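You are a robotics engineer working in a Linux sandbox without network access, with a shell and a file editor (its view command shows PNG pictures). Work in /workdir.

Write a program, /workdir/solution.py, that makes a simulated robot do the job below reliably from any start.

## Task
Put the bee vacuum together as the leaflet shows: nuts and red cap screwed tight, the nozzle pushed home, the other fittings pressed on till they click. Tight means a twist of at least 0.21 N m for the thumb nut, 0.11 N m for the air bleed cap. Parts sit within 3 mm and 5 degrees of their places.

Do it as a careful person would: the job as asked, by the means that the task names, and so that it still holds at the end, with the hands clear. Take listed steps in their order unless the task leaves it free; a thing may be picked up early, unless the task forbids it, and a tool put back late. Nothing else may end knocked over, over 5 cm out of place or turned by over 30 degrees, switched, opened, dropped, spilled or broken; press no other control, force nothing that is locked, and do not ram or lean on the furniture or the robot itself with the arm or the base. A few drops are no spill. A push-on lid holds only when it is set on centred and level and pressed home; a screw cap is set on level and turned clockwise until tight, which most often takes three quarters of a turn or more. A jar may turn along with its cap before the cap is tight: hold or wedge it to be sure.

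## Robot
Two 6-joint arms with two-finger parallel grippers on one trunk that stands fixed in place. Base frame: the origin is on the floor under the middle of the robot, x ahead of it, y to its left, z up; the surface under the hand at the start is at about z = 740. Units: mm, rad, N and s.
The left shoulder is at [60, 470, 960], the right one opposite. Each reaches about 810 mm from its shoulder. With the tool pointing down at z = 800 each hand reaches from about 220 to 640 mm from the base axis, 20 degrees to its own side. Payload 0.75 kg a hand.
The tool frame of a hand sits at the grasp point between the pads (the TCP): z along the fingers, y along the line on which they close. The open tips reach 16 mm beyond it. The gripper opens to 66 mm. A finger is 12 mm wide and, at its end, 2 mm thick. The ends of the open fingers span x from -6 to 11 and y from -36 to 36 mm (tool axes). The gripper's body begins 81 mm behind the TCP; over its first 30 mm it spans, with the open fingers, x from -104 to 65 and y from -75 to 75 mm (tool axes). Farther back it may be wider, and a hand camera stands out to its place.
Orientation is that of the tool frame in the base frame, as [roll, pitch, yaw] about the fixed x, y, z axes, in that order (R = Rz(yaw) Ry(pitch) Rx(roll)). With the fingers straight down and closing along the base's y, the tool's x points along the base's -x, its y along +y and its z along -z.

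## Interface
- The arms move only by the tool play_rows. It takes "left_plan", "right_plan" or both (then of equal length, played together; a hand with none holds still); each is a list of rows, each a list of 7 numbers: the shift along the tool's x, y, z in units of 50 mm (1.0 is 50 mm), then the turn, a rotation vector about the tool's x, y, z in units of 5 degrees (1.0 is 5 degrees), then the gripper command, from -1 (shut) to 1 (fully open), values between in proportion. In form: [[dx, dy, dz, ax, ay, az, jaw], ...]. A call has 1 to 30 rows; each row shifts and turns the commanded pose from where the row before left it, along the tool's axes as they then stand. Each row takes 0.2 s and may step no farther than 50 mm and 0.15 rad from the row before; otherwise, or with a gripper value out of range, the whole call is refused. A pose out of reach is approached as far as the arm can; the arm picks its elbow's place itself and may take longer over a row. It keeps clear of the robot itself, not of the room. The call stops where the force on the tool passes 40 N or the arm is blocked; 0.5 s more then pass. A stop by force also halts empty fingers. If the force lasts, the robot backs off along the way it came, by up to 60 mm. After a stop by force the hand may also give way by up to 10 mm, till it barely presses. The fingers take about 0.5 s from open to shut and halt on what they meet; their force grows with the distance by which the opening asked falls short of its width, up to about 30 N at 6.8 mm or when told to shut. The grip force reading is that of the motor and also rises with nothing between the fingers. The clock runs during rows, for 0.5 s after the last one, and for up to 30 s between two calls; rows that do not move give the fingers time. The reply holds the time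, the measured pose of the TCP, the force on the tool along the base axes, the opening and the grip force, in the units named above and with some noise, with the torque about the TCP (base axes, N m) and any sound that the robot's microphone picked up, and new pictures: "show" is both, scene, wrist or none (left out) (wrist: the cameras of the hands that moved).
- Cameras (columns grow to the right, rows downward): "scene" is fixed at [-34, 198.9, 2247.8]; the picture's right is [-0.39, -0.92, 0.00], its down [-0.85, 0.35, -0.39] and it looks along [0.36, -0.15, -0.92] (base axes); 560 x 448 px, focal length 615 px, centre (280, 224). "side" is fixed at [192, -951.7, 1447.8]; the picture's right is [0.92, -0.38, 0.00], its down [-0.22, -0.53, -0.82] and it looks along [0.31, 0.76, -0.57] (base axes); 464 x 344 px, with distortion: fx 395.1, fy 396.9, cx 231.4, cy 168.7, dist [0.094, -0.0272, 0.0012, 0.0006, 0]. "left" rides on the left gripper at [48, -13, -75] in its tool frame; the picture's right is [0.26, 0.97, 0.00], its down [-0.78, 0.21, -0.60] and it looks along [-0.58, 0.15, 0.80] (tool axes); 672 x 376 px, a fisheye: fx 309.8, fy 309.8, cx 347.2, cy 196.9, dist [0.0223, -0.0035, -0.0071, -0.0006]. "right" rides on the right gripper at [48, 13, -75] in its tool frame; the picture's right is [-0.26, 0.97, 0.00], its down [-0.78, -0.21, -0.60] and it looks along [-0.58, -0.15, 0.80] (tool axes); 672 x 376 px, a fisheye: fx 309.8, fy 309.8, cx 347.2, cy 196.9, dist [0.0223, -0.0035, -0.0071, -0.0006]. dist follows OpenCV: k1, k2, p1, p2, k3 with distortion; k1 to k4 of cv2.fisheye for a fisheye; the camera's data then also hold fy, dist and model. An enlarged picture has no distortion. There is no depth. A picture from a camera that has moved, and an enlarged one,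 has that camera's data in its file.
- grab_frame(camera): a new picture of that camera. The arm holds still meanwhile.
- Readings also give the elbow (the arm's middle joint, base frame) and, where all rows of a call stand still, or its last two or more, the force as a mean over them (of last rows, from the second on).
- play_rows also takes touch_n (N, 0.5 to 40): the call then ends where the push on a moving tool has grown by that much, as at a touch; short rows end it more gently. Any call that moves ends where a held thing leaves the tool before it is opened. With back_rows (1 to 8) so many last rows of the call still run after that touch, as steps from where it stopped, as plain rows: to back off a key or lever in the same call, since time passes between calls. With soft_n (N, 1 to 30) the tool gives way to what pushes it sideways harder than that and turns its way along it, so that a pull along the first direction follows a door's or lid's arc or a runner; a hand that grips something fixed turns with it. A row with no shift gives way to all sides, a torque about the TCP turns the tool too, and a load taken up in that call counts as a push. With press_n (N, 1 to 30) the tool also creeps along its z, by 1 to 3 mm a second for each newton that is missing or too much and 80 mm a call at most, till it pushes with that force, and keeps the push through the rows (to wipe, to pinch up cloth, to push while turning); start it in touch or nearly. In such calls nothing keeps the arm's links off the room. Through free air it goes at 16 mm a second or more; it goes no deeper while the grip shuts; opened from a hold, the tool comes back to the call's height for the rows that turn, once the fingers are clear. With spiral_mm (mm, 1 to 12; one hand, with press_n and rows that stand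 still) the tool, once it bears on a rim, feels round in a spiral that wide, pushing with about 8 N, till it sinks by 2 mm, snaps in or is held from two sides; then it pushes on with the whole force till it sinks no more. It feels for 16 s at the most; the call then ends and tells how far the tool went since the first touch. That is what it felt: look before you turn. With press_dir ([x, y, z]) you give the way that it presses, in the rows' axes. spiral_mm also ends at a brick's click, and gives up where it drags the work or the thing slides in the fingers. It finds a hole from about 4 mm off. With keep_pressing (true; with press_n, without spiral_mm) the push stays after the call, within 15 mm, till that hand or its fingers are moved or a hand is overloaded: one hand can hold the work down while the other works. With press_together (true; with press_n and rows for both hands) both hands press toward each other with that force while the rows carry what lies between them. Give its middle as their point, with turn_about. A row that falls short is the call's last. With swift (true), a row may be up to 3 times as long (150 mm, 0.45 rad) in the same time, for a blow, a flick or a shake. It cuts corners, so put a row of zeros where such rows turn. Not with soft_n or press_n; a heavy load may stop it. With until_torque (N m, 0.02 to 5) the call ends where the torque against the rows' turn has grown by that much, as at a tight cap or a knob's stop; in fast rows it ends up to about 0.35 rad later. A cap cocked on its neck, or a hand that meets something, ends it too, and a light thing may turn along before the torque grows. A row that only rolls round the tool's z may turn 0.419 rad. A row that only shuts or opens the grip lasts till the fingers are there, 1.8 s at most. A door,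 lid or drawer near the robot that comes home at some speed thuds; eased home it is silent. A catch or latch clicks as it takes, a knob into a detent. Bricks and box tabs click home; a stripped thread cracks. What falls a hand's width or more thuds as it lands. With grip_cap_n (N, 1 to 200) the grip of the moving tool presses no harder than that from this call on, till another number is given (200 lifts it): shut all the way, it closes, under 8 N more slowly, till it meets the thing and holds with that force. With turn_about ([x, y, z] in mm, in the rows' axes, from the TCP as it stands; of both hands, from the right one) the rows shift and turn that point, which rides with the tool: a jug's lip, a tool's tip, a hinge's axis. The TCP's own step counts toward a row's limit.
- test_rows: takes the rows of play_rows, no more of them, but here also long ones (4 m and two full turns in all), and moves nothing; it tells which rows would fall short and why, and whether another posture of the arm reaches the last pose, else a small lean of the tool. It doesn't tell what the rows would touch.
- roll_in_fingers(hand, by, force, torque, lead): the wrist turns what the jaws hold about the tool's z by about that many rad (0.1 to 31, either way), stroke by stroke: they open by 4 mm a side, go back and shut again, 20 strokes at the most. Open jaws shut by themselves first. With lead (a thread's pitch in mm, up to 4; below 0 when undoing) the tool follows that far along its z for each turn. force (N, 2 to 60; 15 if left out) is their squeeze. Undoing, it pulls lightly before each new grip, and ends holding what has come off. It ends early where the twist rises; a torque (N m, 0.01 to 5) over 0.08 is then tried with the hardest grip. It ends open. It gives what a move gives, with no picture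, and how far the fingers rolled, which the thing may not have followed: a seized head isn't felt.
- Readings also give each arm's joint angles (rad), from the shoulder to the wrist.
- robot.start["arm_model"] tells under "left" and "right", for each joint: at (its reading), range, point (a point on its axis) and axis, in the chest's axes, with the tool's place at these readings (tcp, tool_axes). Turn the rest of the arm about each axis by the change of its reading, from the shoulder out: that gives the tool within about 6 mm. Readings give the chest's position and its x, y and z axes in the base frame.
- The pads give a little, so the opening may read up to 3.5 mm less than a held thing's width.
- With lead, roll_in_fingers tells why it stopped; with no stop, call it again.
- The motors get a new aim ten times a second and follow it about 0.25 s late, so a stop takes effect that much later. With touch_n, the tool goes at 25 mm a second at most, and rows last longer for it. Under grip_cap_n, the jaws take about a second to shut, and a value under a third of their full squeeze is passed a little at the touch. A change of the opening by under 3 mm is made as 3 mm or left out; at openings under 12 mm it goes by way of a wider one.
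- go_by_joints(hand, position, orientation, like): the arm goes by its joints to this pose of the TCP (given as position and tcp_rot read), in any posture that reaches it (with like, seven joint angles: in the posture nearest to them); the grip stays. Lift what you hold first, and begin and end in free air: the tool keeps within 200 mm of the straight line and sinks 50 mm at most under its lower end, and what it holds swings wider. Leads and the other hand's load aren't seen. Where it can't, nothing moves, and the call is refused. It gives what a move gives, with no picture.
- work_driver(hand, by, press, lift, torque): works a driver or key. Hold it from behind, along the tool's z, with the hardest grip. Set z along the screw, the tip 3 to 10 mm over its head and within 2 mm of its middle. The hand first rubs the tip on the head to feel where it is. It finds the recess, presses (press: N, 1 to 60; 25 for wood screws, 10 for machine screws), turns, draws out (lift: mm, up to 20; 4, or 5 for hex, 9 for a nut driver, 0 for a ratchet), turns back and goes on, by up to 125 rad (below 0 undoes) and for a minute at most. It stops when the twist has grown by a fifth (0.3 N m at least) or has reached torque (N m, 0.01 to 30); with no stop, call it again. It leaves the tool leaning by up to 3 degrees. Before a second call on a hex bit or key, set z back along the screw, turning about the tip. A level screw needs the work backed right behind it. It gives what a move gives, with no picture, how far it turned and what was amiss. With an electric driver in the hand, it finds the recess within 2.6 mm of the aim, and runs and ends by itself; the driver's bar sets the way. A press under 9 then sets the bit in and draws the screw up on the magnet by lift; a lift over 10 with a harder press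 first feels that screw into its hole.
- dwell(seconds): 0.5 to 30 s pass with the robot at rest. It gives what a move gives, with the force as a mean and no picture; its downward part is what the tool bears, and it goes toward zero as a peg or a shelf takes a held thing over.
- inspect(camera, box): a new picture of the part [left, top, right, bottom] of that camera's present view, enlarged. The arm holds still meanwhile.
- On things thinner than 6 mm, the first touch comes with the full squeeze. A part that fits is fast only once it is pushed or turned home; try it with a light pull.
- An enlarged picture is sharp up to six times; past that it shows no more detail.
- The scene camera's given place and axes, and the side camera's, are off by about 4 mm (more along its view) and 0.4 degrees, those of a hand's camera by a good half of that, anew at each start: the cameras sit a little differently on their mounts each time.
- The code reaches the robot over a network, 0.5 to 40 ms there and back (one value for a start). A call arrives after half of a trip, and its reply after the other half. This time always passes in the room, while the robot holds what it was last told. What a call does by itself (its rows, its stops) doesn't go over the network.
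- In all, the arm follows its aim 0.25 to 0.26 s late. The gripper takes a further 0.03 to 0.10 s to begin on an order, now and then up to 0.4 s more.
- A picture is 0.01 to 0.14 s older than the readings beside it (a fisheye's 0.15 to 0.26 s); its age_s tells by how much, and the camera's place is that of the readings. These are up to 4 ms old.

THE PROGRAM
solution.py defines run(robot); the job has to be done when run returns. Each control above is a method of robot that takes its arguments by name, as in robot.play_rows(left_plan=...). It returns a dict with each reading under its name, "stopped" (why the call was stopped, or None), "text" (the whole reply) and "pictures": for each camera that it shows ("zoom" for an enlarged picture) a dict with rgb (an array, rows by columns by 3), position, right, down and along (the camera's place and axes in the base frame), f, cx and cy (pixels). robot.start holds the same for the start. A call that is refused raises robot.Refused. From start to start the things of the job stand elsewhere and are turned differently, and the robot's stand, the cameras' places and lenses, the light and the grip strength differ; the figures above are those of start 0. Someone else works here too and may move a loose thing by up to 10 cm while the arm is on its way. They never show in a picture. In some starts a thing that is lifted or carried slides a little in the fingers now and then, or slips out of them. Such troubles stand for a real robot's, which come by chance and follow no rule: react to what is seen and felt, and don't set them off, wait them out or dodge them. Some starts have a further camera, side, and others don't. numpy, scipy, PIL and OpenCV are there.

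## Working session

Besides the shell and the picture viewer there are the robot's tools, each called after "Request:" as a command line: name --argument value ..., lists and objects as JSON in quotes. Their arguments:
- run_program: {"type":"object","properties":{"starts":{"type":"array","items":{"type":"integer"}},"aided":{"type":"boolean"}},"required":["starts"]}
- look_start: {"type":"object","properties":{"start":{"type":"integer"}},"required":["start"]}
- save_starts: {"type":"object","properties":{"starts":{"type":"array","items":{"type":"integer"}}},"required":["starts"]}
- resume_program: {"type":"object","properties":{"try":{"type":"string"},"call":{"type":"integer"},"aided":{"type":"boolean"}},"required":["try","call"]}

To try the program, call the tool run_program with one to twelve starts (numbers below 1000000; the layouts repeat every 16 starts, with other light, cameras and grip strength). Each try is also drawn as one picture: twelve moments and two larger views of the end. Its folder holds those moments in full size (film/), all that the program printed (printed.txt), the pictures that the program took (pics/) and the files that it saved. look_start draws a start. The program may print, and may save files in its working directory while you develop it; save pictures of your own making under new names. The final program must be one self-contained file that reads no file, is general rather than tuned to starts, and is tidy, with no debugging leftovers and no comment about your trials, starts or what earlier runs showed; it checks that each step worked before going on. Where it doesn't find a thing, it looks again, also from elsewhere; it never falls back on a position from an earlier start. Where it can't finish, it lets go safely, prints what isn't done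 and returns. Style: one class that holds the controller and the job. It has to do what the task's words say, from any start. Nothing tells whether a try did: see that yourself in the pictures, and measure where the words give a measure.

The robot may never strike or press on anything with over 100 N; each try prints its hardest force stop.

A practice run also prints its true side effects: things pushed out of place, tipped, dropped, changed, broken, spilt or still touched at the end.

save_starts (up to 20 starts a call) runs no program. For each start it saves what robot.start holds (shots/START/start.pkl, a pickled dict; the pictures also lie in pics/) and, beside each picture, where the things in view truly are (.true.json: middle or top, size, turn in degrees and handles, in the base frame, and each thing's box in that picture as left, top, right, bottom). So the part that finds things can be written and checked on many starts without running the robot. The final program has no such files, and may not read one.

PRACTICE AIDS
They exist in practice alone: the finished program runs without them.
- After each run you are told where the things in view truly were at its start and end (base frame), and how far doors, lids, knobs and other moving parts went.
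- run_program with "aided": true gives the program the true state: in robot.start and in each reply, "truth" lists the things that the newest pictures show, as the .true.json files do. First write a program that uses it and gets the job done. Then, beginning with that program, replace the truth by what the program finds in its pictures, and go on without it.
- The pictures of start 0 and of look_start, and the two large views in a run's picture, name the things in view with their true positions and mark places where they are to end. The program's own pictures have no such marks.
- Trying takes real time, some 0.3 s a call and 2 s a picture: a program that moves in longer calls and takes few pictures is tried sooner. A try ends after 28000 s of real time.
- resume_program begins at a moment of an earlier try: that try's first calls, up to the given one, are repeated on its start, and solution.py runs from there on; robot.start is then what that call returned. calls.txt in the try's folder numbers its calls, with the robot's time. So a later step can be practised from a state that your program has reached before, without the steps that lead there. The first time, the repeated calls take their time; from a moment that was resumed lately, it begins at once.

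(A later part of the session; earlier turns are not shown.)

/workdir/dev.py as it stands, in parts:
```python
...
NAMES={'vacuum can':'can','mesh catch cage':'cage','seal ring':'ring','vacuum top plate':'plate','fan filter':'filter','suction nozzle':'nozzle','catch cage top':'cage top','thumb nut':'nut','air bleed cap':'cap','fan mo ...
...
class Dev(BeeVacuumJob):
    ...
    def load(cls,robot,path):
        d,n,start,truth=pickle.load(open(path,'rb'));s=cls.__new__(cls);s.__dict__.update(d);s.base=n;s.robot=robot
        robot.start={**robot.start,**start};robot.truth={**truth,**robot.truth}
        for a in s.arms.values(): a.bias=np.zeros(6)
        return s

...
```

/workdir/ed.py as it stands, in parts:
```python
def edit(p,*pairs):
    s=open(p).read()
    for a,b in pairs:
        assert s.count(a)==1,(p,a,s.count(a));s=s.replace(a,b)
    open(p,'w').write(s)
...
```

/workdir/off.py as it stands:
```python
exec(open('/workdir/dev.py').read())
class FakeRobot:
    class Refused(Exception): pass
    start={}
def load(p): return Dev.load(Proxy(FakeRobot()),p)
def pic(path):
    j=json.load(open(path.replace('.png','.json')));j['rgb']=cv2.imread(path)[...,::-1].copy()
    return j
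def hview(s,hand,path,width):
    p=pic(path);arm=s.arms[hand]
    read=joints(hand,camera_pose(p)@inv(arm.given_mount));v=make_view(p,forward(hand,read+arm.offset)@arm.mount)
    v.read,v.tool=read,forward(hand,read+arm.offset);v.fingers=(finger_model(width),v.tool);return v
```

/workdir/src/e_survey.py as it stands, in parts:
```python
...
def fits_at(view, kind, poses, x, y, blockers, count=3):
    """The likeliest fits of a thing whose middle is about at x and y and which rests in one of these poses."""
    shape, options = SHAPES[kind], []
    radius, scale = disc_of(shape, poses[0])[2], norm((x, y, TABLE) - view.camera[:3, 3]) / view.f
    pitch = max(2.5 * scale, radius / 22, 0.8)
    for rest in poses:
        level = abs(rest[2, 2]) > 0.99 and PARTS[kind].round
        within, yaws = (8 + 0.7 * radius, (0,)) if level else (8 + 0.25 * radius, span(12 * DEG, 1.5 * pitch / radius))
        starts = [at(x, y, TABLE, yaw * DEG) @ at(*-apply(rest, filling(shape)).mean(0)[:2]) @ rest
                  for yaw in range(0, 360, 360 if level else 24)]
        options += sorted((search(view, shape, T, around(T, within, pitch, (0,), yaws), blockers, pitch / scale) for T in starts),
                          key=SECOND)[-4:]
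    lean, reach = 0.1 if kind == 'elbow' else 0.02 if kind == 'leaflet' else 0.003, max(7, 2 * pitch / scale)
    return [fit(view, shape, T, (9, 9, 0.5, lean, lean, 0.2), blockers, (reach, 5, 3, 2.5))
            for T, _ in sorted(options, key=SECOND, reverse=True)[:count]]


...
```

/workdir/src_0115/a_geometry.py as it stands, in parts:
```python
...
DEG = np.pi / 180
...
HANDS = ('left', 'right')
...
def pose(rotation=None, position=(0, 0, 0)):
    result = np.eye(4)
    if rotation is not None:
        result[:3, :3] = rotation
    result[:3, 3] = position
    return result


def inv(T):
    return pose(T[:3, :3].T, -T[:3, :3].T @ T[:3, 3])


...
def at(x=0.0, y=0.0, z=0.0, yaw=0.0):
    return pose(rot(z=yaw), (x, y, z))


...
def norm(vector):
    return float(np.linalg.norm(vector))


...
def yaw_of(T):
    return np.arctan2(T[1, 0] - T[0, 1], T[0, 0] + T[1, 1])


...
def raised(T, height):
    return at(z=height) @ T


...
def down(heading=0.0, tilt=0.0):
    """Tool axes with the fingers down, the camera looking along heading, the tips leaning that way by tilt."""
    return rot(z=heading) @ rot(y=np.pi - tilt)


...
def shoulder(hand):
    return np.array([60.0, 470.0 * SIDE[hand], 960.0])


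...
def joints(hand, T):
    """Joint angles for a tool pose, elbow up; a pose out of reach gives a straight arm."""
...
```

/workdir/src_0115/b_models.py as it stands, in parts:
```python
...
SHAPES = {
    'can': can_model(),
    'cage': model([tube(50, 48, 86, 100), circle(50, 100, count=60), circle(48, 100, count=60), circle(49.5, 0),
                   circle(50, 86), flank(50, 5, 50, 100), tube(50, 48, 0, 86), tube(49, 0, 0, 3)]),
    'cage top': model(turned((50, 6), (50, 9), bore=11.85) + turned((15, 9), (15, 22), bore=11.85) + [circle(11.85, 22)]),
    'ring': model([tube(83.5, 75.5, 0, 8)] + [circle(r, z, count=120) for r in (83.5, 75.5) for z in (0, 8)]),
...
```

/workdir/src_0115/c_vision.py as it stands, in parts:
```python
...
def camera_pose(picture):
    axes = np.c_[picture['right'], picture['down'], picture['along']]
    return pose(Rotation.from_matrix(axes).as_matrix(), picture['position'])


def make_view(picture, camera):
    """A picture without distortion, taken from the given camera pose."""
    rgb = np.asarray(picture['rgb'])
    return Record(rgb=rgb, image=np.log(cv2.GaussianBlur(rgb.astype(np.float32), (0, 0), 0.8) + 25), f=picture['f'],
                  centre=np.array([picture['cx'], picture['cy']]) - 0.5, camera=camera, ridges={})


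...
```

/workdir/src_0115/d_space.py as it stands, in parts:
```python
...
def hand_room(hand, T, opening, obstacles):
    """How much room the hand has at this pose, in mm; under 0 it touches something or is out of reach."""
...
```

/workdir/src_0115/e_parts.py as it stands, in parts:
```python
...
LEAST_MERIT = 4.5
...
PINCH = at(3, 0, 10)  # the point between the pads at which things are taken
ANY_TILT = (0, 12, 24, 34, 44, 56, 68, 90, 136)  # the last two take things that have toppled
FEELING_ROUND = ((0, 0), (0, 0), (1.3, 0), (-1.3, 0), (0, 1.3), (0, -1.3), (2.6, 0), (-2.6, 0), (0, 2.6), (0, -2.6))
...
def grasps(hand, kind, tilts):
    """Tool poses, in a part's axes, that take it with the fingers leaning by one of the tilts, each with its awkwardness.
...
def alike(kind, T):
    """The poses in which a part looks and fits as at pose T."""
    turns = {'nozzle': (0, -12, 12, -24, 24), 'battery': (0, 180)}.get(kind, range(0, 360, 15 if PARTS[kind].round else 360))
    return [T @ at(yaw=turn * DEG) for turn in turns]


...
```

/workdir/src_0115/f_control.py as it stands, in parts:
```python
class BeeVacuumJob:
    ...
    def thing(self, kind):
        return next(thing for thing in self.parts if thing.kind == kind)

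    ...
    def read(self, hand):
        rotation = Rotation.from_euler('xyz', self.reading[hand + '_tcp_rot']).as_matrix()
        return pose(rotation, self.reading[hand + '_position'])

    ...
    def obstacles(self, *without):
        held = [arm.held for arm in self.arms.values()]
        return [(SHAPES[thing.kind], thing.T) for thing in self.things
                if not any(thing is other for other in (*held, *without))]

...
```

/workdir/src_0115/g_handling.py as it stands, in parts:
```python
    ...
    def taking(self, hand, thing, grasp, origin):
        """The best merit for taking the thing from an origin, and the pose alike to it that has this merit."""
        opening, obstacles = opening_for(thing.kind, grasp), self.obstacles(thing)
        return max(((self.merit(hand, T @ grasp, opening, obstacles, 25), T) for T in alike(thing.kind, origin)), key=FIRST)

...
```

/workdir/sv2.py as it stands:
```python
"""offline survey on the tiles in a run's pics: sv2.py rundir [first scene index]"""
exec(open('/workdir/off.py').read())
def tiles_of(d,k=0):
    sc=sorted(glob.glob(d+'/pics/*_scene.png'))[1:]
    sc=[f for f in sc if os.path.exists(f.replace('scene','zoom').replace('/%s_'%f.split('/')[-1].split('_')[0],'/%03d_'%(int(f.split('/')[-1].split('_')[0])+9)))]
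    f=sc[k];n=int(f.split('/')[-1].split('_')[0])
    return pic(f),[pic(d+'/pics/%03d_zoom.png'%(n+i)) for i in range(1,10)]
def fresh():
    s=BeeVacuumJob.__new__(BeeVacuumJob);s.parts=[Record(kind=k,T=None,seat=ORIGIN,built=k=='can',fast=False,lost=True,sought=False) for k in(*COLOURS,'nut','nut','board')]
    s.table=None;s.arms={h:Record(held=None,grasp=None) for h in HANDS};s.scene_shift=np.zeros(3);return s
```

View /tmp/o.jpg

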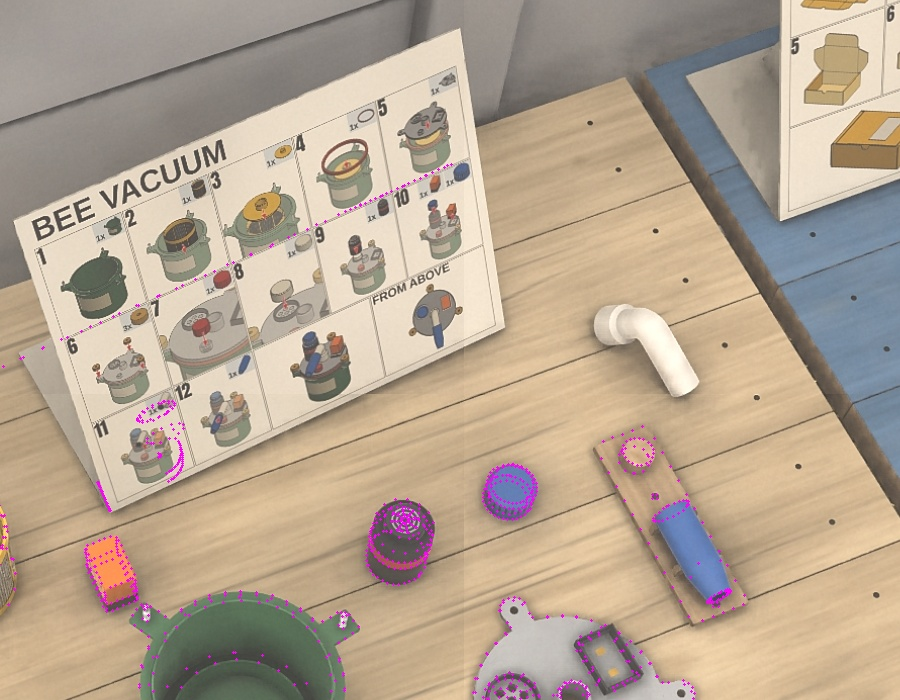

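```bash
cd /workdir; grep -n -A14 "def leaflet" src/b_models.py; grep -n "leaflet" src/*.py | cut -c1-170; cat > /tmp/a.py <<'EOF'
exec(open('/workdir/sv2.py').read())
for st in sorted([int(f.split('/')[-1][1:-4]) for f in glob.glob('/tmp/st/r*.pkl')],key=lambda s:(s%16,s)):
    p,truth=pickle.load(open(f'/tmp/st/{st}.pkl','rb'));v=make_view(p,camera_pose(p))
    parts,table=pickle.load(open(f'/tmp/st/r{st}.pkl','rb'));L=parts[0];f=fit(v,SHAPES['leaflet'],L.T,(1,1,1,.01,.01,.01),(),(2.5,))
    print(st,L.T[:2,3].round(),round(yaw_of(L.T)/DEG),'%.2f'%f.share,end=' | ')
EOF
python /tmp/a.py
```

```text
132:def leaflet_model():
133-    face = pose(rot(y=31 * DEG), (0, 0, 2))
134-    corners = [(0, -210, 0), (0, 210, 0), (0, 210, 297), (0, -210, 297)]
135-    behind = [(0, 1, 0, 210), (0, -1, 0, 210), (0, 0, -1, 0), (1, 0, 0, 155), (*-face[:3, 0], 0)]
136-    return model([line(p, q, face, 40) for p, q in zip(corners, corners[1:] + corners[:1])] + [solid(behind)], 1.0)
137-
138-
139-def finger_corners(opening, back):
140-    """Corners of both fingers' cross-sections at a distance back from the tips."""
141-    return [(x, side * (opening / 2 + y), 16 - back) for side in (1, -1)
142-            for x in (-1.5 - 0.342 * back, 8.5 + 0.202 * back) for y in (0.091 * back, 1.67 + 0.429 * back)]
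143-
144-
145-def finger_model(opening):
146-    tip, middle, far = (np.reshape(finger_corners(opening, back), (2, 4, 3)) for back in (0, 25, 30))
src/b_models.py:132:def leaflet_model():
src/b_models.py:175:    'leaflet': leaflet_model(),
src/e_parts.py:38:    'leaflet': part(0, 0, ORIGIN, 0, 0, round=False),
src/e_parts.py:53:FIXTURES = ('board', 'leaflet', 'tin')
src/e_survey.py:9:COLOURS = {'leaflet': PALE, 'can': GREEN, 'plate': PALE, 'ring': RED, 'tin': PALE, 'cage top': YELLOW, 'cage': YELLOW,
src/e_survey.py:41:        if thing.kind == 'leaflet':
src/e_survey.py:128:    lean, reach = 0.1 if kind == 'elbow' else 0.02 if kind == 'leaflet' else 0.003, max(7, 2 * pitch / scale)
src/f_control.py:4:    """The controller of both arms and the steps of the leaflet."""
src/i_job.py:82:    # ------------------------------------------------------------ the steps of the leaflet
0 [ 878. -144.] -175 0.91 | 16 [ 708. -222.] 5 0.91 | 1 [ 720. -456.] 5 1.00 | 17 [ 728. -445.] 5 1.00 | 2 [ 652. -298.] 11 0.97 | 18 [ 652. -294.] 10 0.99 | 3 [ 712. -501.] 1 1.00 | 19 [ 716. -502.] 1 1.00 | 4 [ 734. -311.] -3 1.00 | 5 [ 656. -177.] 10 1.00 | 21 [ 665. -176.] 10 0.94 | 6 [ 625. -242.] 5 1.00 | 22 [ 645. -251.] 5 0.99 | 7 [ 704. -251.] 0 1.00 | 23 [ 692. -259.] 0 0.99 | 8 [ 725. -405.] -2 0.84 | 24 [ 723. -424.] -3 0.95 | 9 [661. -65.] -1 0.89 | 25 [658. -60.] -1 1.00 | 10 [ 674. -242.] -2 0.97 | 26 [ 669. -226.] -3 1.00 | 11 [ 658. -225.] -6 0.88 | 27 [ 678. -218.] -9 0.95 | 12 [ 657. -299.] 1 1.00 | 13 [ 674. -309.] 0 1.00 | 29 [ 627. -306.] 1 0.93 | 14 [ 757. -292.] -3 1.00 | 15 [ 714. -332.] -1 1.00 | 
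```

```bash
cd /workdir; cat src/a_geometry.py | sed -n 1,155p | grep -n "REACH\|WRIST_TO\|def \|JOINT_" | head -50; cat plantest.py pt.sh; cat > /tmp/a.py <<'EOF'
exec(open('/workdir/off.py').read())
s=load('/workdir/runs/076_start2/ck_err840.pkl');th=s.thing('motor');print(th.T[:3,3],s.robot.truth['motor'])
for h in HANDS:
    r=[(s.taking(h,th,g,th.T)[0],a,g) for g,a in grasps(h,'motor',None)]
    print(h,[(round(m,1),a) for m,a,g in r])
    r=[(hand_room(h,T@g,66,[]),a) for g,a in grasps(h,'motor',None) for T in alike('motor',th.T)];print(sorted(r)[-4:])
print([(t.kind,t.T[:3,3].round()) for t in s.things if not t.built])
EOF
python /tmp/a.py
```

```text
24:def pose(rotation=None, position=(0, 0, 0)):
32:def inv(T):
36:def rot(x=0.0, y=0.0, z=0.0):
40:def rotvec(rotation):
44:def at(x=0.0, y=0.0, z=0.0, yaw=0.0):
48:def step(vector):
53:def gap(A, B):
58:def apply(T, points):
62:def norm(vector):
66:def wrap(angle):
70:def yaw_of(T):
74:def lean_of(T):
78:def raised(T, height):
82:def upright(T, z=None):
86:def down(heading=0.0, tilt=0.0):
95:WRIST_TO_TCP = 199.8
96:EASY_REACH = 590.0  # from the shoulder to the wrist
97:FULL_REACH = 604.5
98:JOINT_LOW = np.array([-3.05, -1.81, 0.33, -1.9, 0.2, -3.05])
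99:JOINT_HIGH = np.array([3.05, 1.22, 3.1, 1.9, 2.19, 3.05])
102:def shoulder(hand):
106:def chain(hand, q):
116:    return pose(tool, wrist + WRIST_TO_TCP * tool[:, 2]), axes, points
119:def forward(hand, q):
123:def levers(hand, q, behind=0.0):
129:def joints(hand, T):
131:    wrist = T[:3, 3] - WRIST_TO_TCP * T[:3, 2] - shoulder(hand)
142:def room_in_joints(q):
143:    return float(np.min(np.minimum(q - JOINT_LOW, JOINT_HIGH - q)))
146:def play(hand, q):
"""offline: survey from saved tiles (or truth), then the planner with ideal moves"""
exec(open('/workdir/off.py').read())
FILES=sorted(glob.glob('/workdir/runs/*/surv.pkl'))
class Sim(BeeVacuumJob):
    def __init__(s,n):
        s.log=[];s.parts=[Record(kind=k,T=None,seat=ORIGIN,built=k=='can',fast=False,lost=True,sought=False) for k in(*COLOURS,'nut','nut','board')]
        s.table=None;s.arms={h:Record(held=None,grasp=None) for h in HANDS};s.scene_shift=np.zeros(3)
        f=[f for f in FILES if int(f.split('start')[1].split('/')[0])%16==n];cache=f'/tmp/sv{n}.pkl'
        if f and not os.path.exists(cache):
            w,tiles,truth=pickle.load(open(f[0],'rb'));p=stitch(w,tiles,3);s.scene_view=lambda:make_view(p,camera_pose(p));s.survey();pickle.dump((s.parts,s.table),open(cache,'wb'))
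        if f: s.parts,s.table=pickle.load(open(cache,'rb'));return
        t=json.load(open(glob.glob(f'/workdir/shots/{n}/pics/*scene.true.json')[0]));t=t if isinstance(t,list) else t.get('things',t)
        for x in t:
            if x['name'] in NAMES:
                th=next(th for th in s.parts if th.kind==NAMES[x['name']] and th.T is None);th.T=true_pose(x);th.lost=False
        nz=s.thing('nozzle').T;s.thing('board').T=upright(nz@inv(CRADLE),TABLE);c=apply(nz,(0,0,45));s.table=np.array([(c[0]-200,c[1]-200),(c[0]+500,c[1]+1040)])
        s.log.append('missing:%s'%[th.kind for th in s.parts if th.T is None])
    def sight(s,*a): pass
    troubles=[]
    def take(s,th,p): h,g,th.T=p.hand,p.grasp,p.start;s.last=(h[0].upper(),round(np.arccos(-(th.T@g)[2,2])/DEG));s.arms[h].held=th;s.arms[h].grasp=g;return True
    def set_down(s,h,end):
        th=s.arms[h].held;s.arms[h].held=None;s.log.append('[%s%d %s>%d,%d]'%(*s.last,th.kind,*end[:2,3]));th.T=end@(LEAN_ON_PEG if th.kind=='elbow' and lean_of(end)<.2 else ORIGIN)
    def approach(s,h,can,g,o): s.last=(h,g);return True
    def grip(s,*a): pass
    def goal(s,h): return s.thing('can').T@s.last[1]
    def haul(s,h,path): s.q=path[-1];s.log.append('pull'+h[0])
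    def tool(s,h): return forward(h,s.q)
    def let_go(s,*a): pass
    def expect(s,*a): pass
    def go(s):
        nuts=[t for t in s.parts if t.kind=='nut']
        for k in('cage','cage top','ring','can','plate',0,1,2,'cap','filter','motor','battery','muffler','elbow','nozzle'):
            if k=='can': s.bring_can();continue
            th=s.thing(k) if isinstance(k,str) else min((n for n in nuts if not n.built),key=lambda n:norm(n.T[:3,3]-shoulder('left')))
            if th.T is None: continue
            h,seat=s.fetch(th,PARTS[k].seat if isinstance(k,str) else LUGS[k]@PLATE_TOP);s.arms[h].held=None;s.build_in(th,seat);s.log.append('%s%s%d'%(th.kind[:2]+th.kind[-1],*s.last)+('/%d'%(np.arccos(-(s.thing('can').T@seat@s.arms[h].grasp)[2,2])/DEG) if k in('elbow','nozzle') else ''))
for n in [int(a) for a in sys.argv[1:]] or range(16):
    s=Sim(n);t0=time.time()
    try: s.go()
    except RuntimeError as e: s.log.append('FAIL '+str(e))
    print(n,'%.0fs'%(time.time()-t0),*s.log,flush=True)
cd /workdir; (timeout 550 python plantest.py 0 1 2 3 4 5 6 7 > /tmp/p1.txt 2>&1 &) ; timeout 550 python plantest.py 8 9 10 11 12 13 14 15 > /tmp/p2.txt 2>&1; while pgrep -f plantest.py >/dev/null; do sleep 1; done; cat /tmp/p1.txt /tmp/p2.txt | sed "s/missing:\['leaflet', 'tin'\] //"
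[653.48   5.43 740.01] [{'name': 'fan motor', 'centre': [658.0, 6.0, 777.0], 'size': [54.0, 54.0, 75.0], 'yaw': -77.0, 'tilt': 0, 'foot_top_z': [740.0, 815.0]}]
left [(-100.0, 0), (-100.0, 12), (-100.0, 24), (-100.0, 34), (-100.0, 44), (-100.0, 79), (-100.0, 109), (-100.0, 56), (-100.0, 91), (-100.0, 121), (-100.0, 68), (-100.0, 103), (-100.0, 133), (-100.0, 90), (-100.0, 136)]
[(14.85672878471779, 56), (17.428109779546173, 91), (20.405420613411987, 121), (21.15648545471202, 91)]
right [(-100.0, 0), (-100.0, 12), (-100.0, 24), (-100.0, 34), (-100.0, 44), (-100.0, 79), (-100.0, 109), (-100.0, 56), (np.float64(-3.2), 91), (-100.0, 121), (-100.0, 68), (-100.0, 103), (-100.0, 133), (-100.0, 90), (-100.0, 136)]
[(14.02340775081207, 91), (14.516676535333852, 91), (20.867454820229128, 121), (20.98267242427886, 121)]
[('leaflet', array([ 652., -297.,  740.])), ('tin', array([832., 505., 740.])), ('nozzle', array([ 490., -334.,  765.])), ('elbow', array([ 353., -423.,  752.])), ('motor', array([653.,   5., 740.])), ('muffler', array([ 420., -436.,  740.])), ('battery', array([ 551., -247.,  740.])), ('board', array([ 490., -335.,  740.]))]
```

```bash
cd /workdir; sed -n 92,155p src/a_geometry.py; cat > /tmp/a.py <<'EOF'
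exec(open('/workdir/off.py').read())
s=load('/workdir/runs/076_start2/ck_err840.pkl');th=s.thing('motor')
for h in HANDS:
  az=np.arctan2(*(th.T[:3,3]-shoulder(h))[1::-1])
  for tilt in (44,50,56,62,68):
   for short in (0,13):
    lean=tilt*DEG;T=pose(down(az,lean),th.T[:3,3]+(-short*np.cos(az),-short*np.sin(az),44+6*np.cos(lean)+5.5*np.sin(lean)))@inv(PINCH)
    print(h,tilt,short,[(round(hand_room(h,P,66,s.obstacles(th))),joints(h,P)[[2,4]].round(2).tolist()) for P in (T,raised(T,25),T@at(z=-45))])
print([ (j['range']) for j in s.robot.start['arm_model']['left']['joints']] if 'joints' in s.robot.start['arm_model']['left'] else s.robot.start['arm_model']['left'])
EOF
python /tmp/a.py
```

```text
UPPER_ARM = np.array([59.5, 0, 300.0])
FOREARM = 300.0
WRIST_TO_TCP = 199.8
EASY_REACH = 590.0  # from the shoulder to the wrist
FULL_REACH = 604.5
JOINT_LOW = np.array([-3.05, -1.81, 0.33, -1.9, 0.2, -3.05])
JOINT_HIGH = np.array([3.05, 1.22, 3.1, 1.9, 2.19, 3.05])


def shoulder(hand):
    return np.array([60.0, 470.0 * SIDE[hand], 960.0])


def chain(hand, q):
    """Tool pose at the joint angles q, with each joint's axis and a point on it."""
    waist = rot(z=q[0])
    elbow = shoulder(hand) + waist @ rot(y=q[1]) @ UPPER_ARM
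    forearm = waist @ rot(y=q[1] + q[2])
    wrist = elbow + FOREARM * forearm[:, 2]
    rolled = forearm @ rot(z=q[3])
    tool = rolled @ rot(y=q[4]) @ rot(z=q[5])
    axes = np.array([waist[:, 2], waist[:, 1], waist[:, 1], forearm[:, 2], rolled[:, 1], tool[:, 2]])
    points = np.array([shoulder(hand), shoulder(hand), elbow, wrist, wrist, wrist])
    return pose(tool, wrist + WRIST_TO_TCP * tool[:, 2]), axes, points


def forward(hand, q):
    return chain(hand, q)[0]


def levers(hand, q, behind=0.0):
    """Shift of a point of the tool's axis per rad of each joint."""
    T, axes, points = chain(hand, q)
    return np.cross(axes, T[:3, 3] - behind * T[:3, 2] - points)


def joints(hand, T):
    """Joint angles for a tool pose, elbow up; a pose out of reach gives a straight arm."""
    wrist = T[:3, 3] - WRIST_TO_TCP * T[:3, 2] - shoulder(hand)
    upper, offset = norm(UPPER_ARM), np.arctan2(UPPER_ARM[0], UPPER_ARM[2])
    bend = np.arccos(np.clip((wrist @ wrist - upper ** 2 - FOREARM ** 2) / (2 * upper * FOREARM), -1, 1))
    waist = np.arctan2(wrist[1], wrist[0])
    lift = (np.arctan2(np.hypot(*wrist[:2]), wrist[2]) - offset
            - np.arctan2(FOREARM * np.sin(bend), upper + FOREARM * np.cos(bend)))
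    R = (rot(z=waist) @ rot(y=lift + bend + offset)).T @ T[:3, :3]
    return np.array([waist, lift, bend + offset, np.arctan2(R[1, 2], R[0, 2]), np.arccos(np.clip(R[2, 2], -1, 1)),
                     np.arctan2(R[2, 1], -R[2, 0])])


def room_in_joints(q):
    return float(np.min(np.minimum(q - JOINT_LOW, JOINT_HIGH - q)))


def play(hand, q):
    """Middle and half width of the band by which each joint stays behind its aim."""
    load = levers(hand, q, 110)[1, 2] / 400
    middle = np.array([0, 0.93 * load, -0.42, 0, 0, 0])
    half = np.array([0.1, 0.65 * abs(load) + 0.01, 0.3, 0.1, 0.12, 0.18])
    return middle * DEG, half * DEG


GIVE = np.array([0.83, 0.16, 0.2, 0.6, 0.9, 3.0]) * DEG / 1000  # rad per N mm
MOST_CORRECTION = np.array([3, 2, 2, 4, 4, 5]) * DEG  # an arm that needs more is held up by something
left 44 0 [(-100, [0.2, 0.78]), (-100, [0.2, 0.82]), (40, [0.79, 0.53])]
left 44 13 [(-100, [0.53, 0.61]), (15, [0.53, 0.65]), (40, [0.92, 0.47])]
left 50 0 [(-100, [0.56, 0.46]), (15, [0.58, 0.5]), (30, [0.98, 0.3])]
left 50 13 [(23, [0.75, 0.37]), (33, [0.76, 0.4]), (19, [1.08, 0.25])]
left 56 0 [(16, [0.74, 0.24]), (24, [0.76, 0.27]), (-100, [1.1, 0.09])]
left 56 13 [(-100, [0.88, 0.16]), (-100, [0.9, 0.2]), (-100, [1.2, 0.04])]
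left 62 0 [(-100, [0.85, 0.04]), (-100, [0.87, 0.07]), (-100, [1.19, 0.1])]
left 62 13 [(-100, [0.97, 0.02]), (-100, [0.99, 0.01]), (-100, [1.28, 0.15])]
left 68 0 [(-100, [0.92, 0.13]), (-100, [0.95, 0.11]), (-100, [1.25, 0.28])]
left 68 13 [(-100, [1.03, 0.19]), (-100, [1.05, 0.16]), (-100, [1.33, 0.33])]
right 44 0 [(-100, [0.2, 0.78]), (-100, [0.2, 0.82]), (36, [0.71, 0.57])]
right 44 13 [(-100, [0.35, 0.7]), (-100, [0.35, 0.74]), (40, [0.86, 0.5])]
right 50 0 [(-100, [0.41, 0.54]), (-100, [0.43, 0.57]), (36, [0.91, 0.33])]
right 50 13 [(15, [0.66, 0.41]), (24, [0.67, 0.45]), (25, [1.03, 0.27])]
right 56 0 [(-100, [0.65, 0.28]), (18, [0.67, 0.31]), (-100, [1.05, 0.12])]
right 56 13 [(-100, [0.81, 0.2]), (17, [0.83, 0.23]), (-100, [1.15, 0.07])]
right 62 0 [(-100, [0.78, 0.08]), (-100, [0.8, 0.11]), (-100, [1.15, 0.08])]
right 62 13 [(-100, [0.91, 0.01]), (-100, [0.93, 0.04]), (-100, [1.24, 0.12])]
right 68 0 [(-100, [0.85, 0.1]), (-100, [0.88, 0.07]), (-100, [1.21, 0.26])]
right 68 13 [(-100, [0.97, 0.16]), (-100, [1.0, 0.13]), (-100, [1.29, 0.31])]
{'at': [0.8875, 0.18291, 0.0, 1.48109, 0.00175, 1.49348, 0.88331], 'range': [[-3.05433, 3.05433], [-1.81514, 1.22173], [0.0, 0.0], [0.03491, 3.10669], [-3.05433, 3.05433], [-1.8326, 2.19911], [-3.05433, 3.05433]], 'point': [[60.0, 470.0, -48.0], [60.0, 470.0, 0.0], [60.0, 470.0, 0.0], [131.4, 382.3, 284.2], [257.2, 227.9, 265.5], [320.0, 150.6, 256.2], [318.8, 151.8, 151.5]], 'axis': [[0.0, 0.0, -1.0], [0.7754, 0.6314, 0.0], [0.0, 0.0, 0.0], [0.7754, 0.6314, 0.0], [-0.6287, 0.7721, 0.0932], [0.7753, 0.6315, -0.0018], [0.0114, -0.0113, 0.9999]], 'slides': [False, False, False, False, False, False, False], 'tcp': [317.8, 152.9, 56.5], 'tool_axes': [[-0.9999, 0.0032, 0.0107], [0.0033, 0.9999, 0.0112], [-0.0106, 0.0113, -0.9999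]]}
```

```bash
cd /workdir; python - <<'EOF'
from ed import *
edit('src/e_parts.py',("ANY_TILT = (0, 12, 24, 34, 44, 56, 68, 90, 136)","ANY_TILT = (0, 12, 24, 34, 44, 50, 56, 62, 68, 90, 136)"))
edit('src/e_survey.py',("""                  for yaw in range(0, 360, 360 if level else 24)]""","""                  for yaw in ((0,) if level else (-24, 0, 24) if kind == 'leaflet' else range(0, 360, 24))]"""))
EOF
cat > reach.py <<'EOF'
exec(open('/workdir/off.py').read())
s=load('/workdir/runs/076_start2/ck_err840.pkl');s.troubles=[]
for k in ('cage','cage top','ring','plate','nut','cap','filter','motor','battery','muffler'):
    th=s.thing(k);s.obstacles=lambda *a:[];out=''
    for d in range(640,880,8):
        th.T=at(60+d*np.cos(-.5),470+d*np.sin(-.5),TABLE,0.3)
        out+='#' if any(s.taking('left',th,g,th.T)[0]>=LEAST_MERIT for g,_ in grasps('left',k,None)) else '.'
    print('%-9s'%k,out,640+8*out.rfind('#'))
EOF
python reach.py; python - <<'EOF'
exec(open('/workdir/off.py').read())
mx={}
for n in range(16):
    t=json.load(open(glob.glob(f'/workdir/shots/{n}/pics/*scene.true.json')[0]));t=t if isinstance(t,list) else t.get('things',t)
    for x in t:
        if x['name'] in NAMES: mx.setdefault(NAMES[x['name']],[]).append(round(min(norm(np.array(x['centre'][:2])-shoulder(h)[:2]) for h in HANDS)))
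for k,v in mx.items(): print(k,sorted(v)[-6:])
EOF
```

```text
cage      ##################............ 776
cage top  ##############................ 744
ring      ##############................ 744
plate     ############.................. 728
nut       ###########................... 720
cap       ###########................... 720
filter    ##############................ 744
motor     ################.............. 760
battery   ############.................. 728
muffler   ##############................ 744
can [555, 571, 571, 579, 585, 625]
cage [719, 720, 731, 740, 751, 764]
ring [456, 507, 511, 514, 536, 575]
plate [362, 380, 446, 453, 499, 509]
filter [424, 427, 434, 461, 481, 620]
nozzle [399, 406, 406, 413, 423, 445]
cage top [602, 606, 616, 619, 635, 695]
nut [534, 545, 607, 612, 628, 628]
cap [512, 513, 543, 562, 609, 692]
motor [640, 660, 677, 717, 717, 757]
muffler [581, 598, 620, 621, 648, 663]
battery [622, 630, 638, 639, 653, 735]
elbow [544, 545, 550, 573, 573, 601]
```

```bash
cd /workdir; for d in runs/07[46]_start*; do echo "${d##runs/}: $(grep -E "take cage (left|right)|not where|cannot be" $d/printed.txt | cut -c1-75 | sed 's/lean 0 //; s/merit.*//' | tr '\n' ';' | cut -c1-260)"; done; grep -B3 -A3 "not where" runs/074_start*/printed.txt | cut -c1-160 | head -30
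```

```text
074_start11:  take cage left at [744.07 199.06] tilt 44 clock 137.5; take cage left at [576.98 505.8 ] tilt 0 clock 192.9;
074_start12:  take cage left at [640.48  66.04] tilt 34 clock 137.6;!! call 61 ov16 put_on>fetch>shift>shift>take>take>lay_hold>approach>expect;Trying again, since the cage is not where it was seen.; take cage left at [683.22 126.93] tilt 34 clock 177.2; take cage right at
074_start3:  take cage right at [630.61 -29.58] tilt 44 clock 140.2; take cage right at [ 575.13 -393.65] tilt 0 clock 188.4;!! call 179 ov47 put_on>fetch>take>take>lay_hold>approach the ring cannot b;Trying again, since the ring cannot be taken as planned.;!! call 199 ov
074_start4:  take cage left at [663.55  72.51] tilt 44 clock 135.6; take cage right at [449.55  23.89] tilt 12 clock 192.7;!! call 1136 ov255 put_on>fetch>take>take>lay_hold>approach the elbow canno;Trying again, since the elbow cannot be taken as planned.;
074_start5:  take cage left at [494.2 314.4] tilt 0 clock 155.2;
074_start6:  take cage left at [429.88 201.71] tilt 24 clock 162.0;
076_start0:  take cage left at [680. 125. 740.] tilt 34 ; take cage right at [ 308. -138.  740.] tilt 0 ;
076_start1:  take cage right at [669. -67. 740.] tilt 44 ; take cage right at [ 369. -715.  740.] tilt 0 ;
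076_start10:  take cage left at [632.  93. 740.] tilt 24 ;
076_start13:  take cage left at [634.  51. 740.] tilt 34 ; take cage right at [ 286. -167.  740.] tilt 0 ;
076_start14:  take cage left at [629. 104. 740.] tilt 24 ; take cage right at [358.  -9. 740.] tilt 0 ;
076_start15:  take cage left at [697.  70. 740.] tilt 56 ; take cage right at [ 304. -205.  740.] tilt 0 ;
076_start2:  take cage left at [708. 279. 740.] tilt 24 ;
076_start3:  take cage right at [631. -30. 740.] tilt 44 ; take cage right at [ 576. -394.  740.] tilt 0 ;
076_start6:  take cage left at [430. 202. 740.] tilt 24 ;
076_start7: !! call 40 ov0 survey the plate cannot be found;Trying again, since the plate cannot be found.;Trying again, since the plate cannot be found.;Trying again, since the plate cannot be found.;Trying again, since the plate cannot be found.;Trying again, since the 
076_start8:  take cage right at [694. -39. 740.] tilt 56 ; take cage right at [ 595. -475.  740.] tilt 0 ;
076_start9:  take cage left at [401. 539. 740.] tilt 0 ;
runs/074_start12/printed.txt-# 2 cage: call 56 clock 138 cpu 16 ov14
runs/074_start12/printed.txt- shift cage left to [ 269. -138.]
runs/074_start12/printed.txt- take cage left at [640.48  66.04] tilt 34 clock 137.6
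runs/074_start12/printed.txt:!! call 61 ov16 put_on>fetch>shift>shift>take>take>lay_hold>approach>expect the cage is not where it was seen
runs/074_start12/printed.txt:Trying again, since the cage is not where it was seen.
runs/074_start12/printed.txt-# 2 cage: call 79 clock 177 cpu 25 ov16
runs/074_start12/printed.txt- shift cage left to [ 269. -138.]
runs/074_start12/printed.txt- take cage left at [683.22 126.93] tilt 34 clock 177.2
```

```bash
cd /workdir; grep -v "^Trying\|heard: snap" runs/076_start9/printed.txt | sed -n 13,75p | cut -c1-200; grep -c "held thing left" runs/07[46]_start*/printed.txt | grep -v ":0"; grep -h "grasp off" runs/07[46]_start*/printed.txt | awk '{gsub(/[\[\]]/," ");if ($5^2+$7^2>9 || $9^2>16) print}' | head -20
```

```text
# 2 cage: call 53 clock 140 cpu 28 ov13
 take cage left at [401. 539. 740.] lean 0 tilt 0 merit 5.6 call 56
   width 1.5 grasp off [ 2.8  0.4 -0.9  0.6 -0.9 -0.3]
   inserted, short -0.0 clicks 0
   measured cage (array([ 1.33, -0.79,  4.68]), 'lean 0.1')
   TRUE on can cage [ 0.5 -0.5  6. ] tilt 0 yaw -58
# 3 cage top: call 103 clock 212 cpu 34 ov26
 take cage top left at [673. 403. 740.] lean 0 tilt 12 merit 5.8 call 103
   width 28.3 grasp off [-0.1 -0.3  0.5 -1.  -0.1  0.1]
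   inserted, short -0.7 clicks 1
   measured cage top (array([-0.05, -1.64, 99.45]), 'lean 0.2')
   TRUE on can cage top [ -0.5  -1.5 100. ] tilt 0 yaw -126
# 4 ring: call 145 clock 263 cpu 37 ov36
 take ring left at [395. 360. 740.] lean 0 tilt 0 merit 4.6 call 147
   width 6.5 grasp off [ 0.3 -0.3  0.5 -0.2 -0.6  0.5]
  [159 play_rows] stopped in row 4 (left hand): the held thing left the tool; the commanded pose is now the measured one
!! call 160 ov40 put_on>carry_to>travel>follow>follow the left arm was stopped: stopped in row 4 (left hand): the held thing left the tool; the commanded pose is now the measured one
# 4 ring: call 175 clock 307 cpu 40 ov40
 take ring left at [401. 358. 740.] lean 0 tilt 0 merit 4.5 call 178
   width 6.5 grasp off [-1.8 -0.2 -0.9 -0.1 -0.6  0.1]
  [194 play_rows] stopped in row 7 (left hand): the held thing left the tool; the commanded pose is now the measured one
!! call 195 ov44 put_on>carry_to>travel>follow>follow the left arm was stopped: stopped in row 7 (left hand): the held thing left the tool; the commanded pose is now the measured one
# 4 ring: call 209 clock 357 cpu 43 ov44
 take ring left at [412. 352. 740.] lean 0 tilt 0 merit 4.5 call 212
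   width 5.7 grasp off [-5.   0.1 -0.4 -0.4 -0.6  0.3]
   inserted, short 2.2 clicks 1
   measured ring (array([ -0.72,   0.72, 109.79]), 'lean 0.1')
!! call 263 ov59 put_on the ring does not sit in its seat
# 4 ring: call 277 clock 452 cpu 52 ov59
 take ring left at [437. 147. 854.] lean 0 tilt 0 merit 5.6 call 280
   width 8.6 grasp off [-0.1  1.1  1.1 -1.6  1.7 -0.1]
   inserted, short 1.0 clicks 1
   measured ring (array([ -0.28,   0.37, 114.07]), 'lean 0.4')
   TRUE on can ring [ -0.8   1.5 115. ] tilt 0 yaw -105
# 5 placing the can: call 317 clock 508 cpu 56 ov70
   haul left left [ 0.75 -1.6  -1.27  0.01  0.1  -1.03] clock 527.7
   TRUE can [372.9 118.3 740. ] yaw -55
# 6 plate: call 334 clock 532 cpu 58 ov73
 take plate left at [425. -97. 740.] lean 0 tilt 24 merit 3.6 call 337
   width 29.0 grasp off [-2.2 -0.3 -2.  -1.1  0.3  0.1]
   inserted, short -3.1 clicks 1
   measured plate (array([  0.85,   0.44, 122.48]), 'lean 0.2')
   TRUE on can plate [  0.6   0.8 122.8] tilt 0 yaw 0
# 7 nut 1: call 379 clock 603 cpu 63 ov84
 take nut left at [247. 324. 740.] lean 0 tilt 0 merit 5.2 call 379
   width 25.8 grasp off [-0.5 -0.2  0.2 -0.1  0.   0.5]
   TRUE on can nut [  0.8  98.4 131. ] tilt 0 yaw -62
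# 8 nut 2: call 461 clock 730 cpu 66 ov101
 take nut left at [542. 319. 740.] lean 0 tilt 0 merit 5.5 call 461
   width 26.7 grasp off [ 0.4 -0.2  0.9 -0.3 -0.2  0.4]
   TRUE on can nut [ -1.4  98.1 131. ] tilt 0 yaw -61
   TRUE on can nut [-92.1 -33.9 131. ] tilt 0 yaw 35
# 9 nut 3: call 529 clock 847 cpu 70 ov118
 take nut left at [556. 602. 740.] lean 0 tilt 0 merit 5.5 call 529
   ?? REPLAN [555.66 604.39 734.54]
!! call 532 ov119 start_nut>fetch no hand can bring the nut to its place
# 9 nut 3: call 546 clock 872 cpu 72 ov119
!! call 546 ov119 start_nut>fetch no hand can bring the nut to its place
# 9 nut 3: call 556 clock 872 cpu 74 ov119
!! call 556 ov119 start_nut>fetch no hand can bring the nut to its place
# 9 nut 3: call 566 clock 872 cpu 75 ov119
!! call 566 ov119 start_nut>fetch no hand can bring the nut to its place
# 9 nut 3: call 576 clock 872 cpu 76 ov119
runs/074_start11/printed.txt:3
runs/074_start12/printed.txt:3
runs/074_start5/printed.txt:1
runs/076_start9/printed.txt:6
   width 6.4 grasp off  -3.97  0.03 -0.5   0.51  0.08  0.1  
   width 22.7 grasp off   10.12  -1.43  -5.94   0.11 -11.02  -3.48 
   width 6.2 grasp off  -5.68  0.38 -3.32  0.75 -0.19  0.35 
   width 26.7 grasp off  -0.2   0.25 -2.77 -0.17  4.85 -0.81 
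   width 1.2 grasp off   2.74 -0.65 -1.28 -0.33 -0.15 -0.15 
   width 5.8 grasp off  -4.39  0.3   1.24  0.22  0.22 -0.73 
   width 26.6 grasp off  -3.13  0.06 -3.17 -0.62  6.8  -0.49 
   width 37.3 grasp off   3.95  0.03 -4.37  0.43  0.64  0.32 
   width 37.0 grasp off   3.08  0.01 -4.01  0.31  0.88 -0.75 
   width 6.1 grasp off  -5.9 -0.2 -2.  -0.1  0.4  0.4 
   width 1.1 grasp off  -4.   0.5 -5.3 -0.4 -0.1 -0.2 
   width 6.4 grasp off  -3.1 -0.1 -0.1  0.3  0.5  0.2 
   width 1.7 grasp off   3.2 -0.7 -1.1 -0.1 -0.4 -0.  
   width 1.2 grasp off   2.6 -0.6 -2.3 -0.1  0.3  0.1 
   width 2.3 grasp off  -3.8  1.3  4.8  0.8  0.7 -1.5 
   width 5.9 grasp off  -5.9  0.3 -0.4  0.3  0.1 -0.1 
   width 2.0 grasp off   2.4 -0.6 -2.4 -0.1  0.3 -0.3 
   width 5.5 grasp off  -3.8  0.4 -0.9  0.3  0.3  0.1 
   width 2.2 grasp off  -3.5 -1.7  3.7 -1.4  0.6  1.8 
   width 5.7 grasp off  -5.   0.1 -0.4 -0.4 -0.6  0.3 
```

```bash
cd /workdir; grep -v "^Trying\|heard: snap" runs/076_start6/printed.txt | sed -n 22,90p | cut -c1-160; cat exp3.py; sed -n '/def knurl/,/^$/p;/^SHAPES/,/^}/p' src/b_models.py
```

```text
   inserted, short -1.0 clicks 1
   measured cage top (array([ 0.34,  1.5 , 99.5 ]), 'lean 0.1')
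   TRUE on can cage top [  0.6   2.5 100. ] tilt 0 yaw -62
# 4 ring: call 125 clock 227 cpu 33 ov33
 take ring left at [257. 205. 740.] lean 0 tilt 0 merit 4.4 call 127
   width 5.5 grasp off [-3.8  0.4 -0.9  0.3  0.3  0.1]
   inserted, short 1.0 clicks 1
   measured ring (array([ -1.74,   1.08, 113.1 ]), 'lean 0.4')
   TRUE on can ring [ -1.4   1.5 115. ] tilt 0 yaw -18
#### topple muffler 161
 shift muffler right to [ 455. -174.]
 take muffler right at [ 462. -198.  740.] lean 0 tilt 56 merit 0.5 call 161
   width 43.8 grasp off [-0.9 -0.   0.4 -0.5  0.2  0.3]
   lies muffler ov48 {90: '0.99 n159 e155', 0: '0.19 n34 e-262', 180: '0.17 n26 e-232'}
  IDENT muffler mine [ 464. -185.  763.] lean 90 true [463.0, -184.0, 763.0] 90
!! cannot lay
   lies muffler ov49 {90: '0.98 n152 e146', 0: '0.20 n37 e-253', 180: '0.18 n28 e-226'}
  IDENT muffler mine [ 464. -184.  763.] lean 90 true [463.0, -184.0, 763.0] 90
 shift muffler right to [ 373. -137.]
 take muffler right at [ 456. -174.  763.] lean 90 tilt 37 merit 0.7 call 224
   width 43.8 grasp off [ 0.9  0.   0.1  0.2 -0.1 -0.3]
   lies muffler ov54 {0: '0.85 n154 e98', 180: '0.48 n74 e-86', 90: '0.26 n46 e-216'}
  IDENT muffler mine [ 371. -136.  753.] lean 0 true [370.0, -135.0, 753.0] 0
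#### topple battery 267
 shift battery right to [ 565. -364.]
 take battery right at [ 555. -338.  740.] lean 0 tilt 44 merit 2.9 call 267
   width 45.2 grasp off [ 0.4 -0.  -1.  -0.3 -0.4 -0.2]
   lies battery ov59 {90: '0.96 n109 e99', 180: '0.61 n76 e-20', 0: '0.63 n86 e-14'}
  IDENT battery mine [ 570. -389.  757.] lean 90 true [570.0, -389.0, 755.0] 90
!! cannot lay
   lies battery ov60 {90: '0.96 n109 e99', 180: '0.61 n76 e-20', 0: '0.58 n78 e-34'}
  IDENT battery mine [ 570. -389.  757.] lean 90 true [570.0, -389.0, 755.0] 90
 shift battery right to [ 577. -457.]
 take battery right at [ 565. -364.  757.] lean 90 tilt 46 merit 3.1 call 325
   width 45.2 grasp off [-0.6  0.   1.9 -0.1  1.7 -0.2]
   lies battery ov65 {0: '0.86 n118 e78', 180: '0.79 n108 e50', 90: '0.68 n94 e6'}
  IDENT battery mine [ 578. -457.  766.] lean 0 true [577.0, -459.0, 765.0] 0
#### topple motor 362
 shift motor right to [ 475. -290.]
 take motor right at [ 474. -287.  740.] lean 0 tilt 56 merit 2.4 call 362
   width 53.1 grasp off [ 0.8 -0.2  0.4 -1.7 -0.4 -1.4]
   lies motor ov70 {90: '0.89 n138 e104', 180: '0.20 n33 e-237', 0: '0.16 n42 e-390'}
  IDENT motor mine [ 493. -322.  769.] lean 90 true [493.0, -322.0, 767.0] 90
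 shift motor right to [ 502. -278.]
 take motor right at [ 478. -288.  769.] lean 90 tilt 48 merit 0.7 call 404
   width 53.1 grasp off [ 0.4 -0.3  0.8 -1.2  0.2 -0.2]
   lies motor ov75 {180: '0.86 n156 e104', 90: '0.41 n107 e-199', 0: '0.40 n102 e-210'}
  IDENT motor mine [ 500. -278.  779.] lean 180 true [501.0, -278.0, 777.0] 180
 shift motor right to [ 502. -278.]
 take motor right at [ 500. -278.  816.] lean 180 tilt 44 merit 0.7 call 451
   width 52.8 grasp off [ 1.6 -0.   1.5  0.6  1.3  0.2]
 shift motor right to [ 382. -533.]
 take motor right at [ 502. -277.  767.] lean 90 tilt 22 merit 2.5 call 470
   width 52.5 grasp off [ 0.1 -0.1 -0.1 -0.3 -0.6  0.1]
   lies motor ov84 {0: '0.72 n187 e39', 180: '0.36 n65 e-167', 90: '0.46 n120 e-160'}
  IDENT motor mine [ 381. -534.  778.] lean 0 true [380.0, -535.0, 777.0] 0
#### topple cap 512
 shift cap left to [462. 418.]
 take cap left at [432. 413. 740.] lean 0 tilt 44 merit 3.0 call 512
   width 27.8 grasp off [ 0.1  0.1 -0.3  0.1  0.2 -0.3]
   lies cap ov89 {90: '0.97 n154 e144', 0: '0.28 n33 e-135', 180: '0.25 n40 e-196'}
  IDENT cap mine [458. 411. 756.] lean 90 true [458.0, 410.0, 754.0] 90
 shift cap left to [477. 402.]
 take cap left at [457. 403. 756.] lean 90 tilt 46 merit 0.6 call 564
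   width 27.8 grasp off [0.7 0.2 0.6 0.3 0.1 0.3]
   lies cap ov94 {0: '1.00 n117 e117', 180: '0.75 n117 e37', 90: '0.31 n37 e-125'}
  IDENT cap mine [475. 402. 748.] lean 0 true [474.0, 402.0, 748.0] 0
 shift cap left to [507. 358.]
 take cap left at [475. 402. 740.] lean 0 tilt 0 merit 6.2 call 603
START=int(os.getcwd().split('start')[-1]) if 'start' in os.getcwd() else -1
EXP={3:('nut','cap','filter','nozzle','muffler'),6:('muffler','battery','motor','cap')}
def lay(s,th,turn):
    for hand in s.givers(th):
        for x,y in s.free_spots(th,hand,hand)[:8]:
            out=np.arctan2(*((x,y)-shoulder(hand)[:2])[::-1])
            for t in (90,-90,45,-45,0):
                p=s.plan(th,at(x,y,TABLE,out+t*DEG)@resting(th.kind,turn),None,[hand],38)
                if p: s.shift(th,p);return
    print('!! cannot lay')
def ident(s,th):
    th.lost=True;s.clear_hands();s.survey();c=apply(th.T,CENTRE[th.kind]);s.robot.grab_frame(camera='scene');t=min(s.robot.truth[th.kind],key=lambda t:norm(c-t['centre']))
    print('  IDENT',th.kind,'mine',c.round(),'lean %.0f'%(lean_of(th.T)/DEG),'true',t['centre'],t['tilt'],flush=True)
def topple(s,kind):
    th=s.thing(kind);print('#### topple',kind,s.robot.n)
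    lay(s,th,ON_SIDE);ident(s,th);th=min((t for t in s.things if t.kind==kind),key=lambda t:t.T[2,2])
    if kind not in('filter','nozzle'): lay(s,th,UPSIDE_DOWN);ident(s,th)
    for _ in range(4):
        p=s.easing(th)
        if p is None: print('!! no easing');break
        s.shift(th,p)
        if not toppled(th): break
    ident(s,th)
_fits_at=fits_at
def fits_at(view,kind,poses,x,y,blockers,count=3):
    r=_fits_at(view,kind,poses,x,y,blockers,count)
    if count>3:
        b={}
        for f in r:
            k=round(lean_of(f.T)/DEG/30)*30
            if k not in b or evidence(f)>evidence(b[k]): b[k]=f
        print('   lies',kind,'ov%d'%len(FITS),{k:'%.2f n%d e%.0f'%(f.share,f.count,evidence(f)) for k,f in b.items()});f=max(r,key=evidence)
        pickle.dump((view.rgb,view.f,view.centre,view.camera,kind,x,y,blockers,f.T),open('lies%03d.pkl'%len(FITS),'wb'));best_fit(view,SHAPES[kind],f.T,(1,1,.3,.003,.003,.01),blockers)
    return r
if START in EXP:
    WATCH=33*60
    _steps=Dev.steps
    def steps(s):
        def safe(kind):
            try: topple(s,kind)
            except (RuntimeError,s.robot.Refused) as e: print('!! topple',traceback.format_exc()[-400:]);s.clear_hands()
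        return _steps(s)[:5]+[(k,partial(safe,k)) for k in EXP[START]]
    Dev.steps=steps
SHAPES = {
    'can': can_model(),
    'cage': model([tube(50, 48, 86, 100), circle(50, 100, count=60), circle(48, 100, count=60), circle(49.5, 0),
                   circle(50, 86), flank(50, 5, 50, 100), tube(50, 48, 0, 86), tube(49, 0, 0, 3)]),
    'cage top': model(turned((50, 6), (50, 9), bore=11.85) + turned((15, 9), (15, 22), bore=11.85) + [circle(11.85, 22)]),
    'ring': model([tube(83.5, 75.5, 0, 8)] + [circle(r, z, count=120) for r in (83.5, 75.5) for z in (0, 8)]),
    'plate': plate_model(),
    'stud': model([circle(2, 7, count=30), circle(3, 5.4, count=20), flank(3, 0.5, 3, 5.4), tube(3, 0, 0, 5.4)], 0.05),
    'nut': model([tube(14.1, 3.35, 4.9, 16), circle(14.1, 4.9, count=23), flank(14.1, 4.9, 14.1, 16), circle(14.1, 16, count=67),
                  circle(3.35, 16, count=16), circle(3.35, 0, count=16), tube(6, 3.35, 0, 5)], 0.3),
    'cap': model(turned((14.5, 0), (14.5, 15.3)) + [circle(11.5, 0)], 0.25),
    'filter': model(turned((19.5, 1.5), (19.5, 16.5)) + [circle(18, 0), circle(18, 18), tube(18, 0, 0, 18)], 0.15),
    'motor': model(turned((27, 0), (27, 33.3), (27, 45.7)) + [tube(27, 0, 45, 62), tube(25, 0, 62, 64.7), tube(17.5, 0, 64, 75)]
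                   + [flank(27, 46, 27, 62), circle(26.2, 63.3, count=30), circle(17.2, 74.6, count=24)]
                   + [circle(r + d, 75.2, count=16) for r in (3.5, 7.5, 11.5) for d in (-0.7, 0.7)], 0.15),
    'battery': battery_model(),
    'muffler': model(turned((22.5, 0), (22.5, 22), (19, 26)) + [circle(17.6, 0)], 0.15),
    'elbow': elbow_model(),
    'board': board_model(),
    'leaflet': leaflet_model(),
    'tin': model(turned((43, 0), (43, 55)), 0.6),
    'nozzle': model([circle(17, 0), flank(17, 0, 17, 60), flank(17, 60, 11, 90), circle(11, 90),
                     circle(8.7, 90, count=20), tube(17, 8.7, 0, 60), tube(11, 8.7, 60, 90)]),
}
```

```bash
cd /workdir; grep -n "BLEED" src/b_models.py; python - <<'EOF'
import pickle,cv2,numpy as np
ims=[]
for n in ('089','094','048'):
    d=pickle.load(open(f'/workdir/runs/076_start6/lies{n}.pkl','rb'));im=d[0];h=im.shape[0];ims.append(cv2.resize(im[h//5:-h//5,h//5:-h//5,::-1],(400,400)))
cv2.imwrite('/tmp/o.jpg',np.hstack(ims))
EOF
```

```text
64:BLEED_NECK = at(0, -57)
84:    seat, neck = MOTOR_SEAT, BLEED_NECK
```

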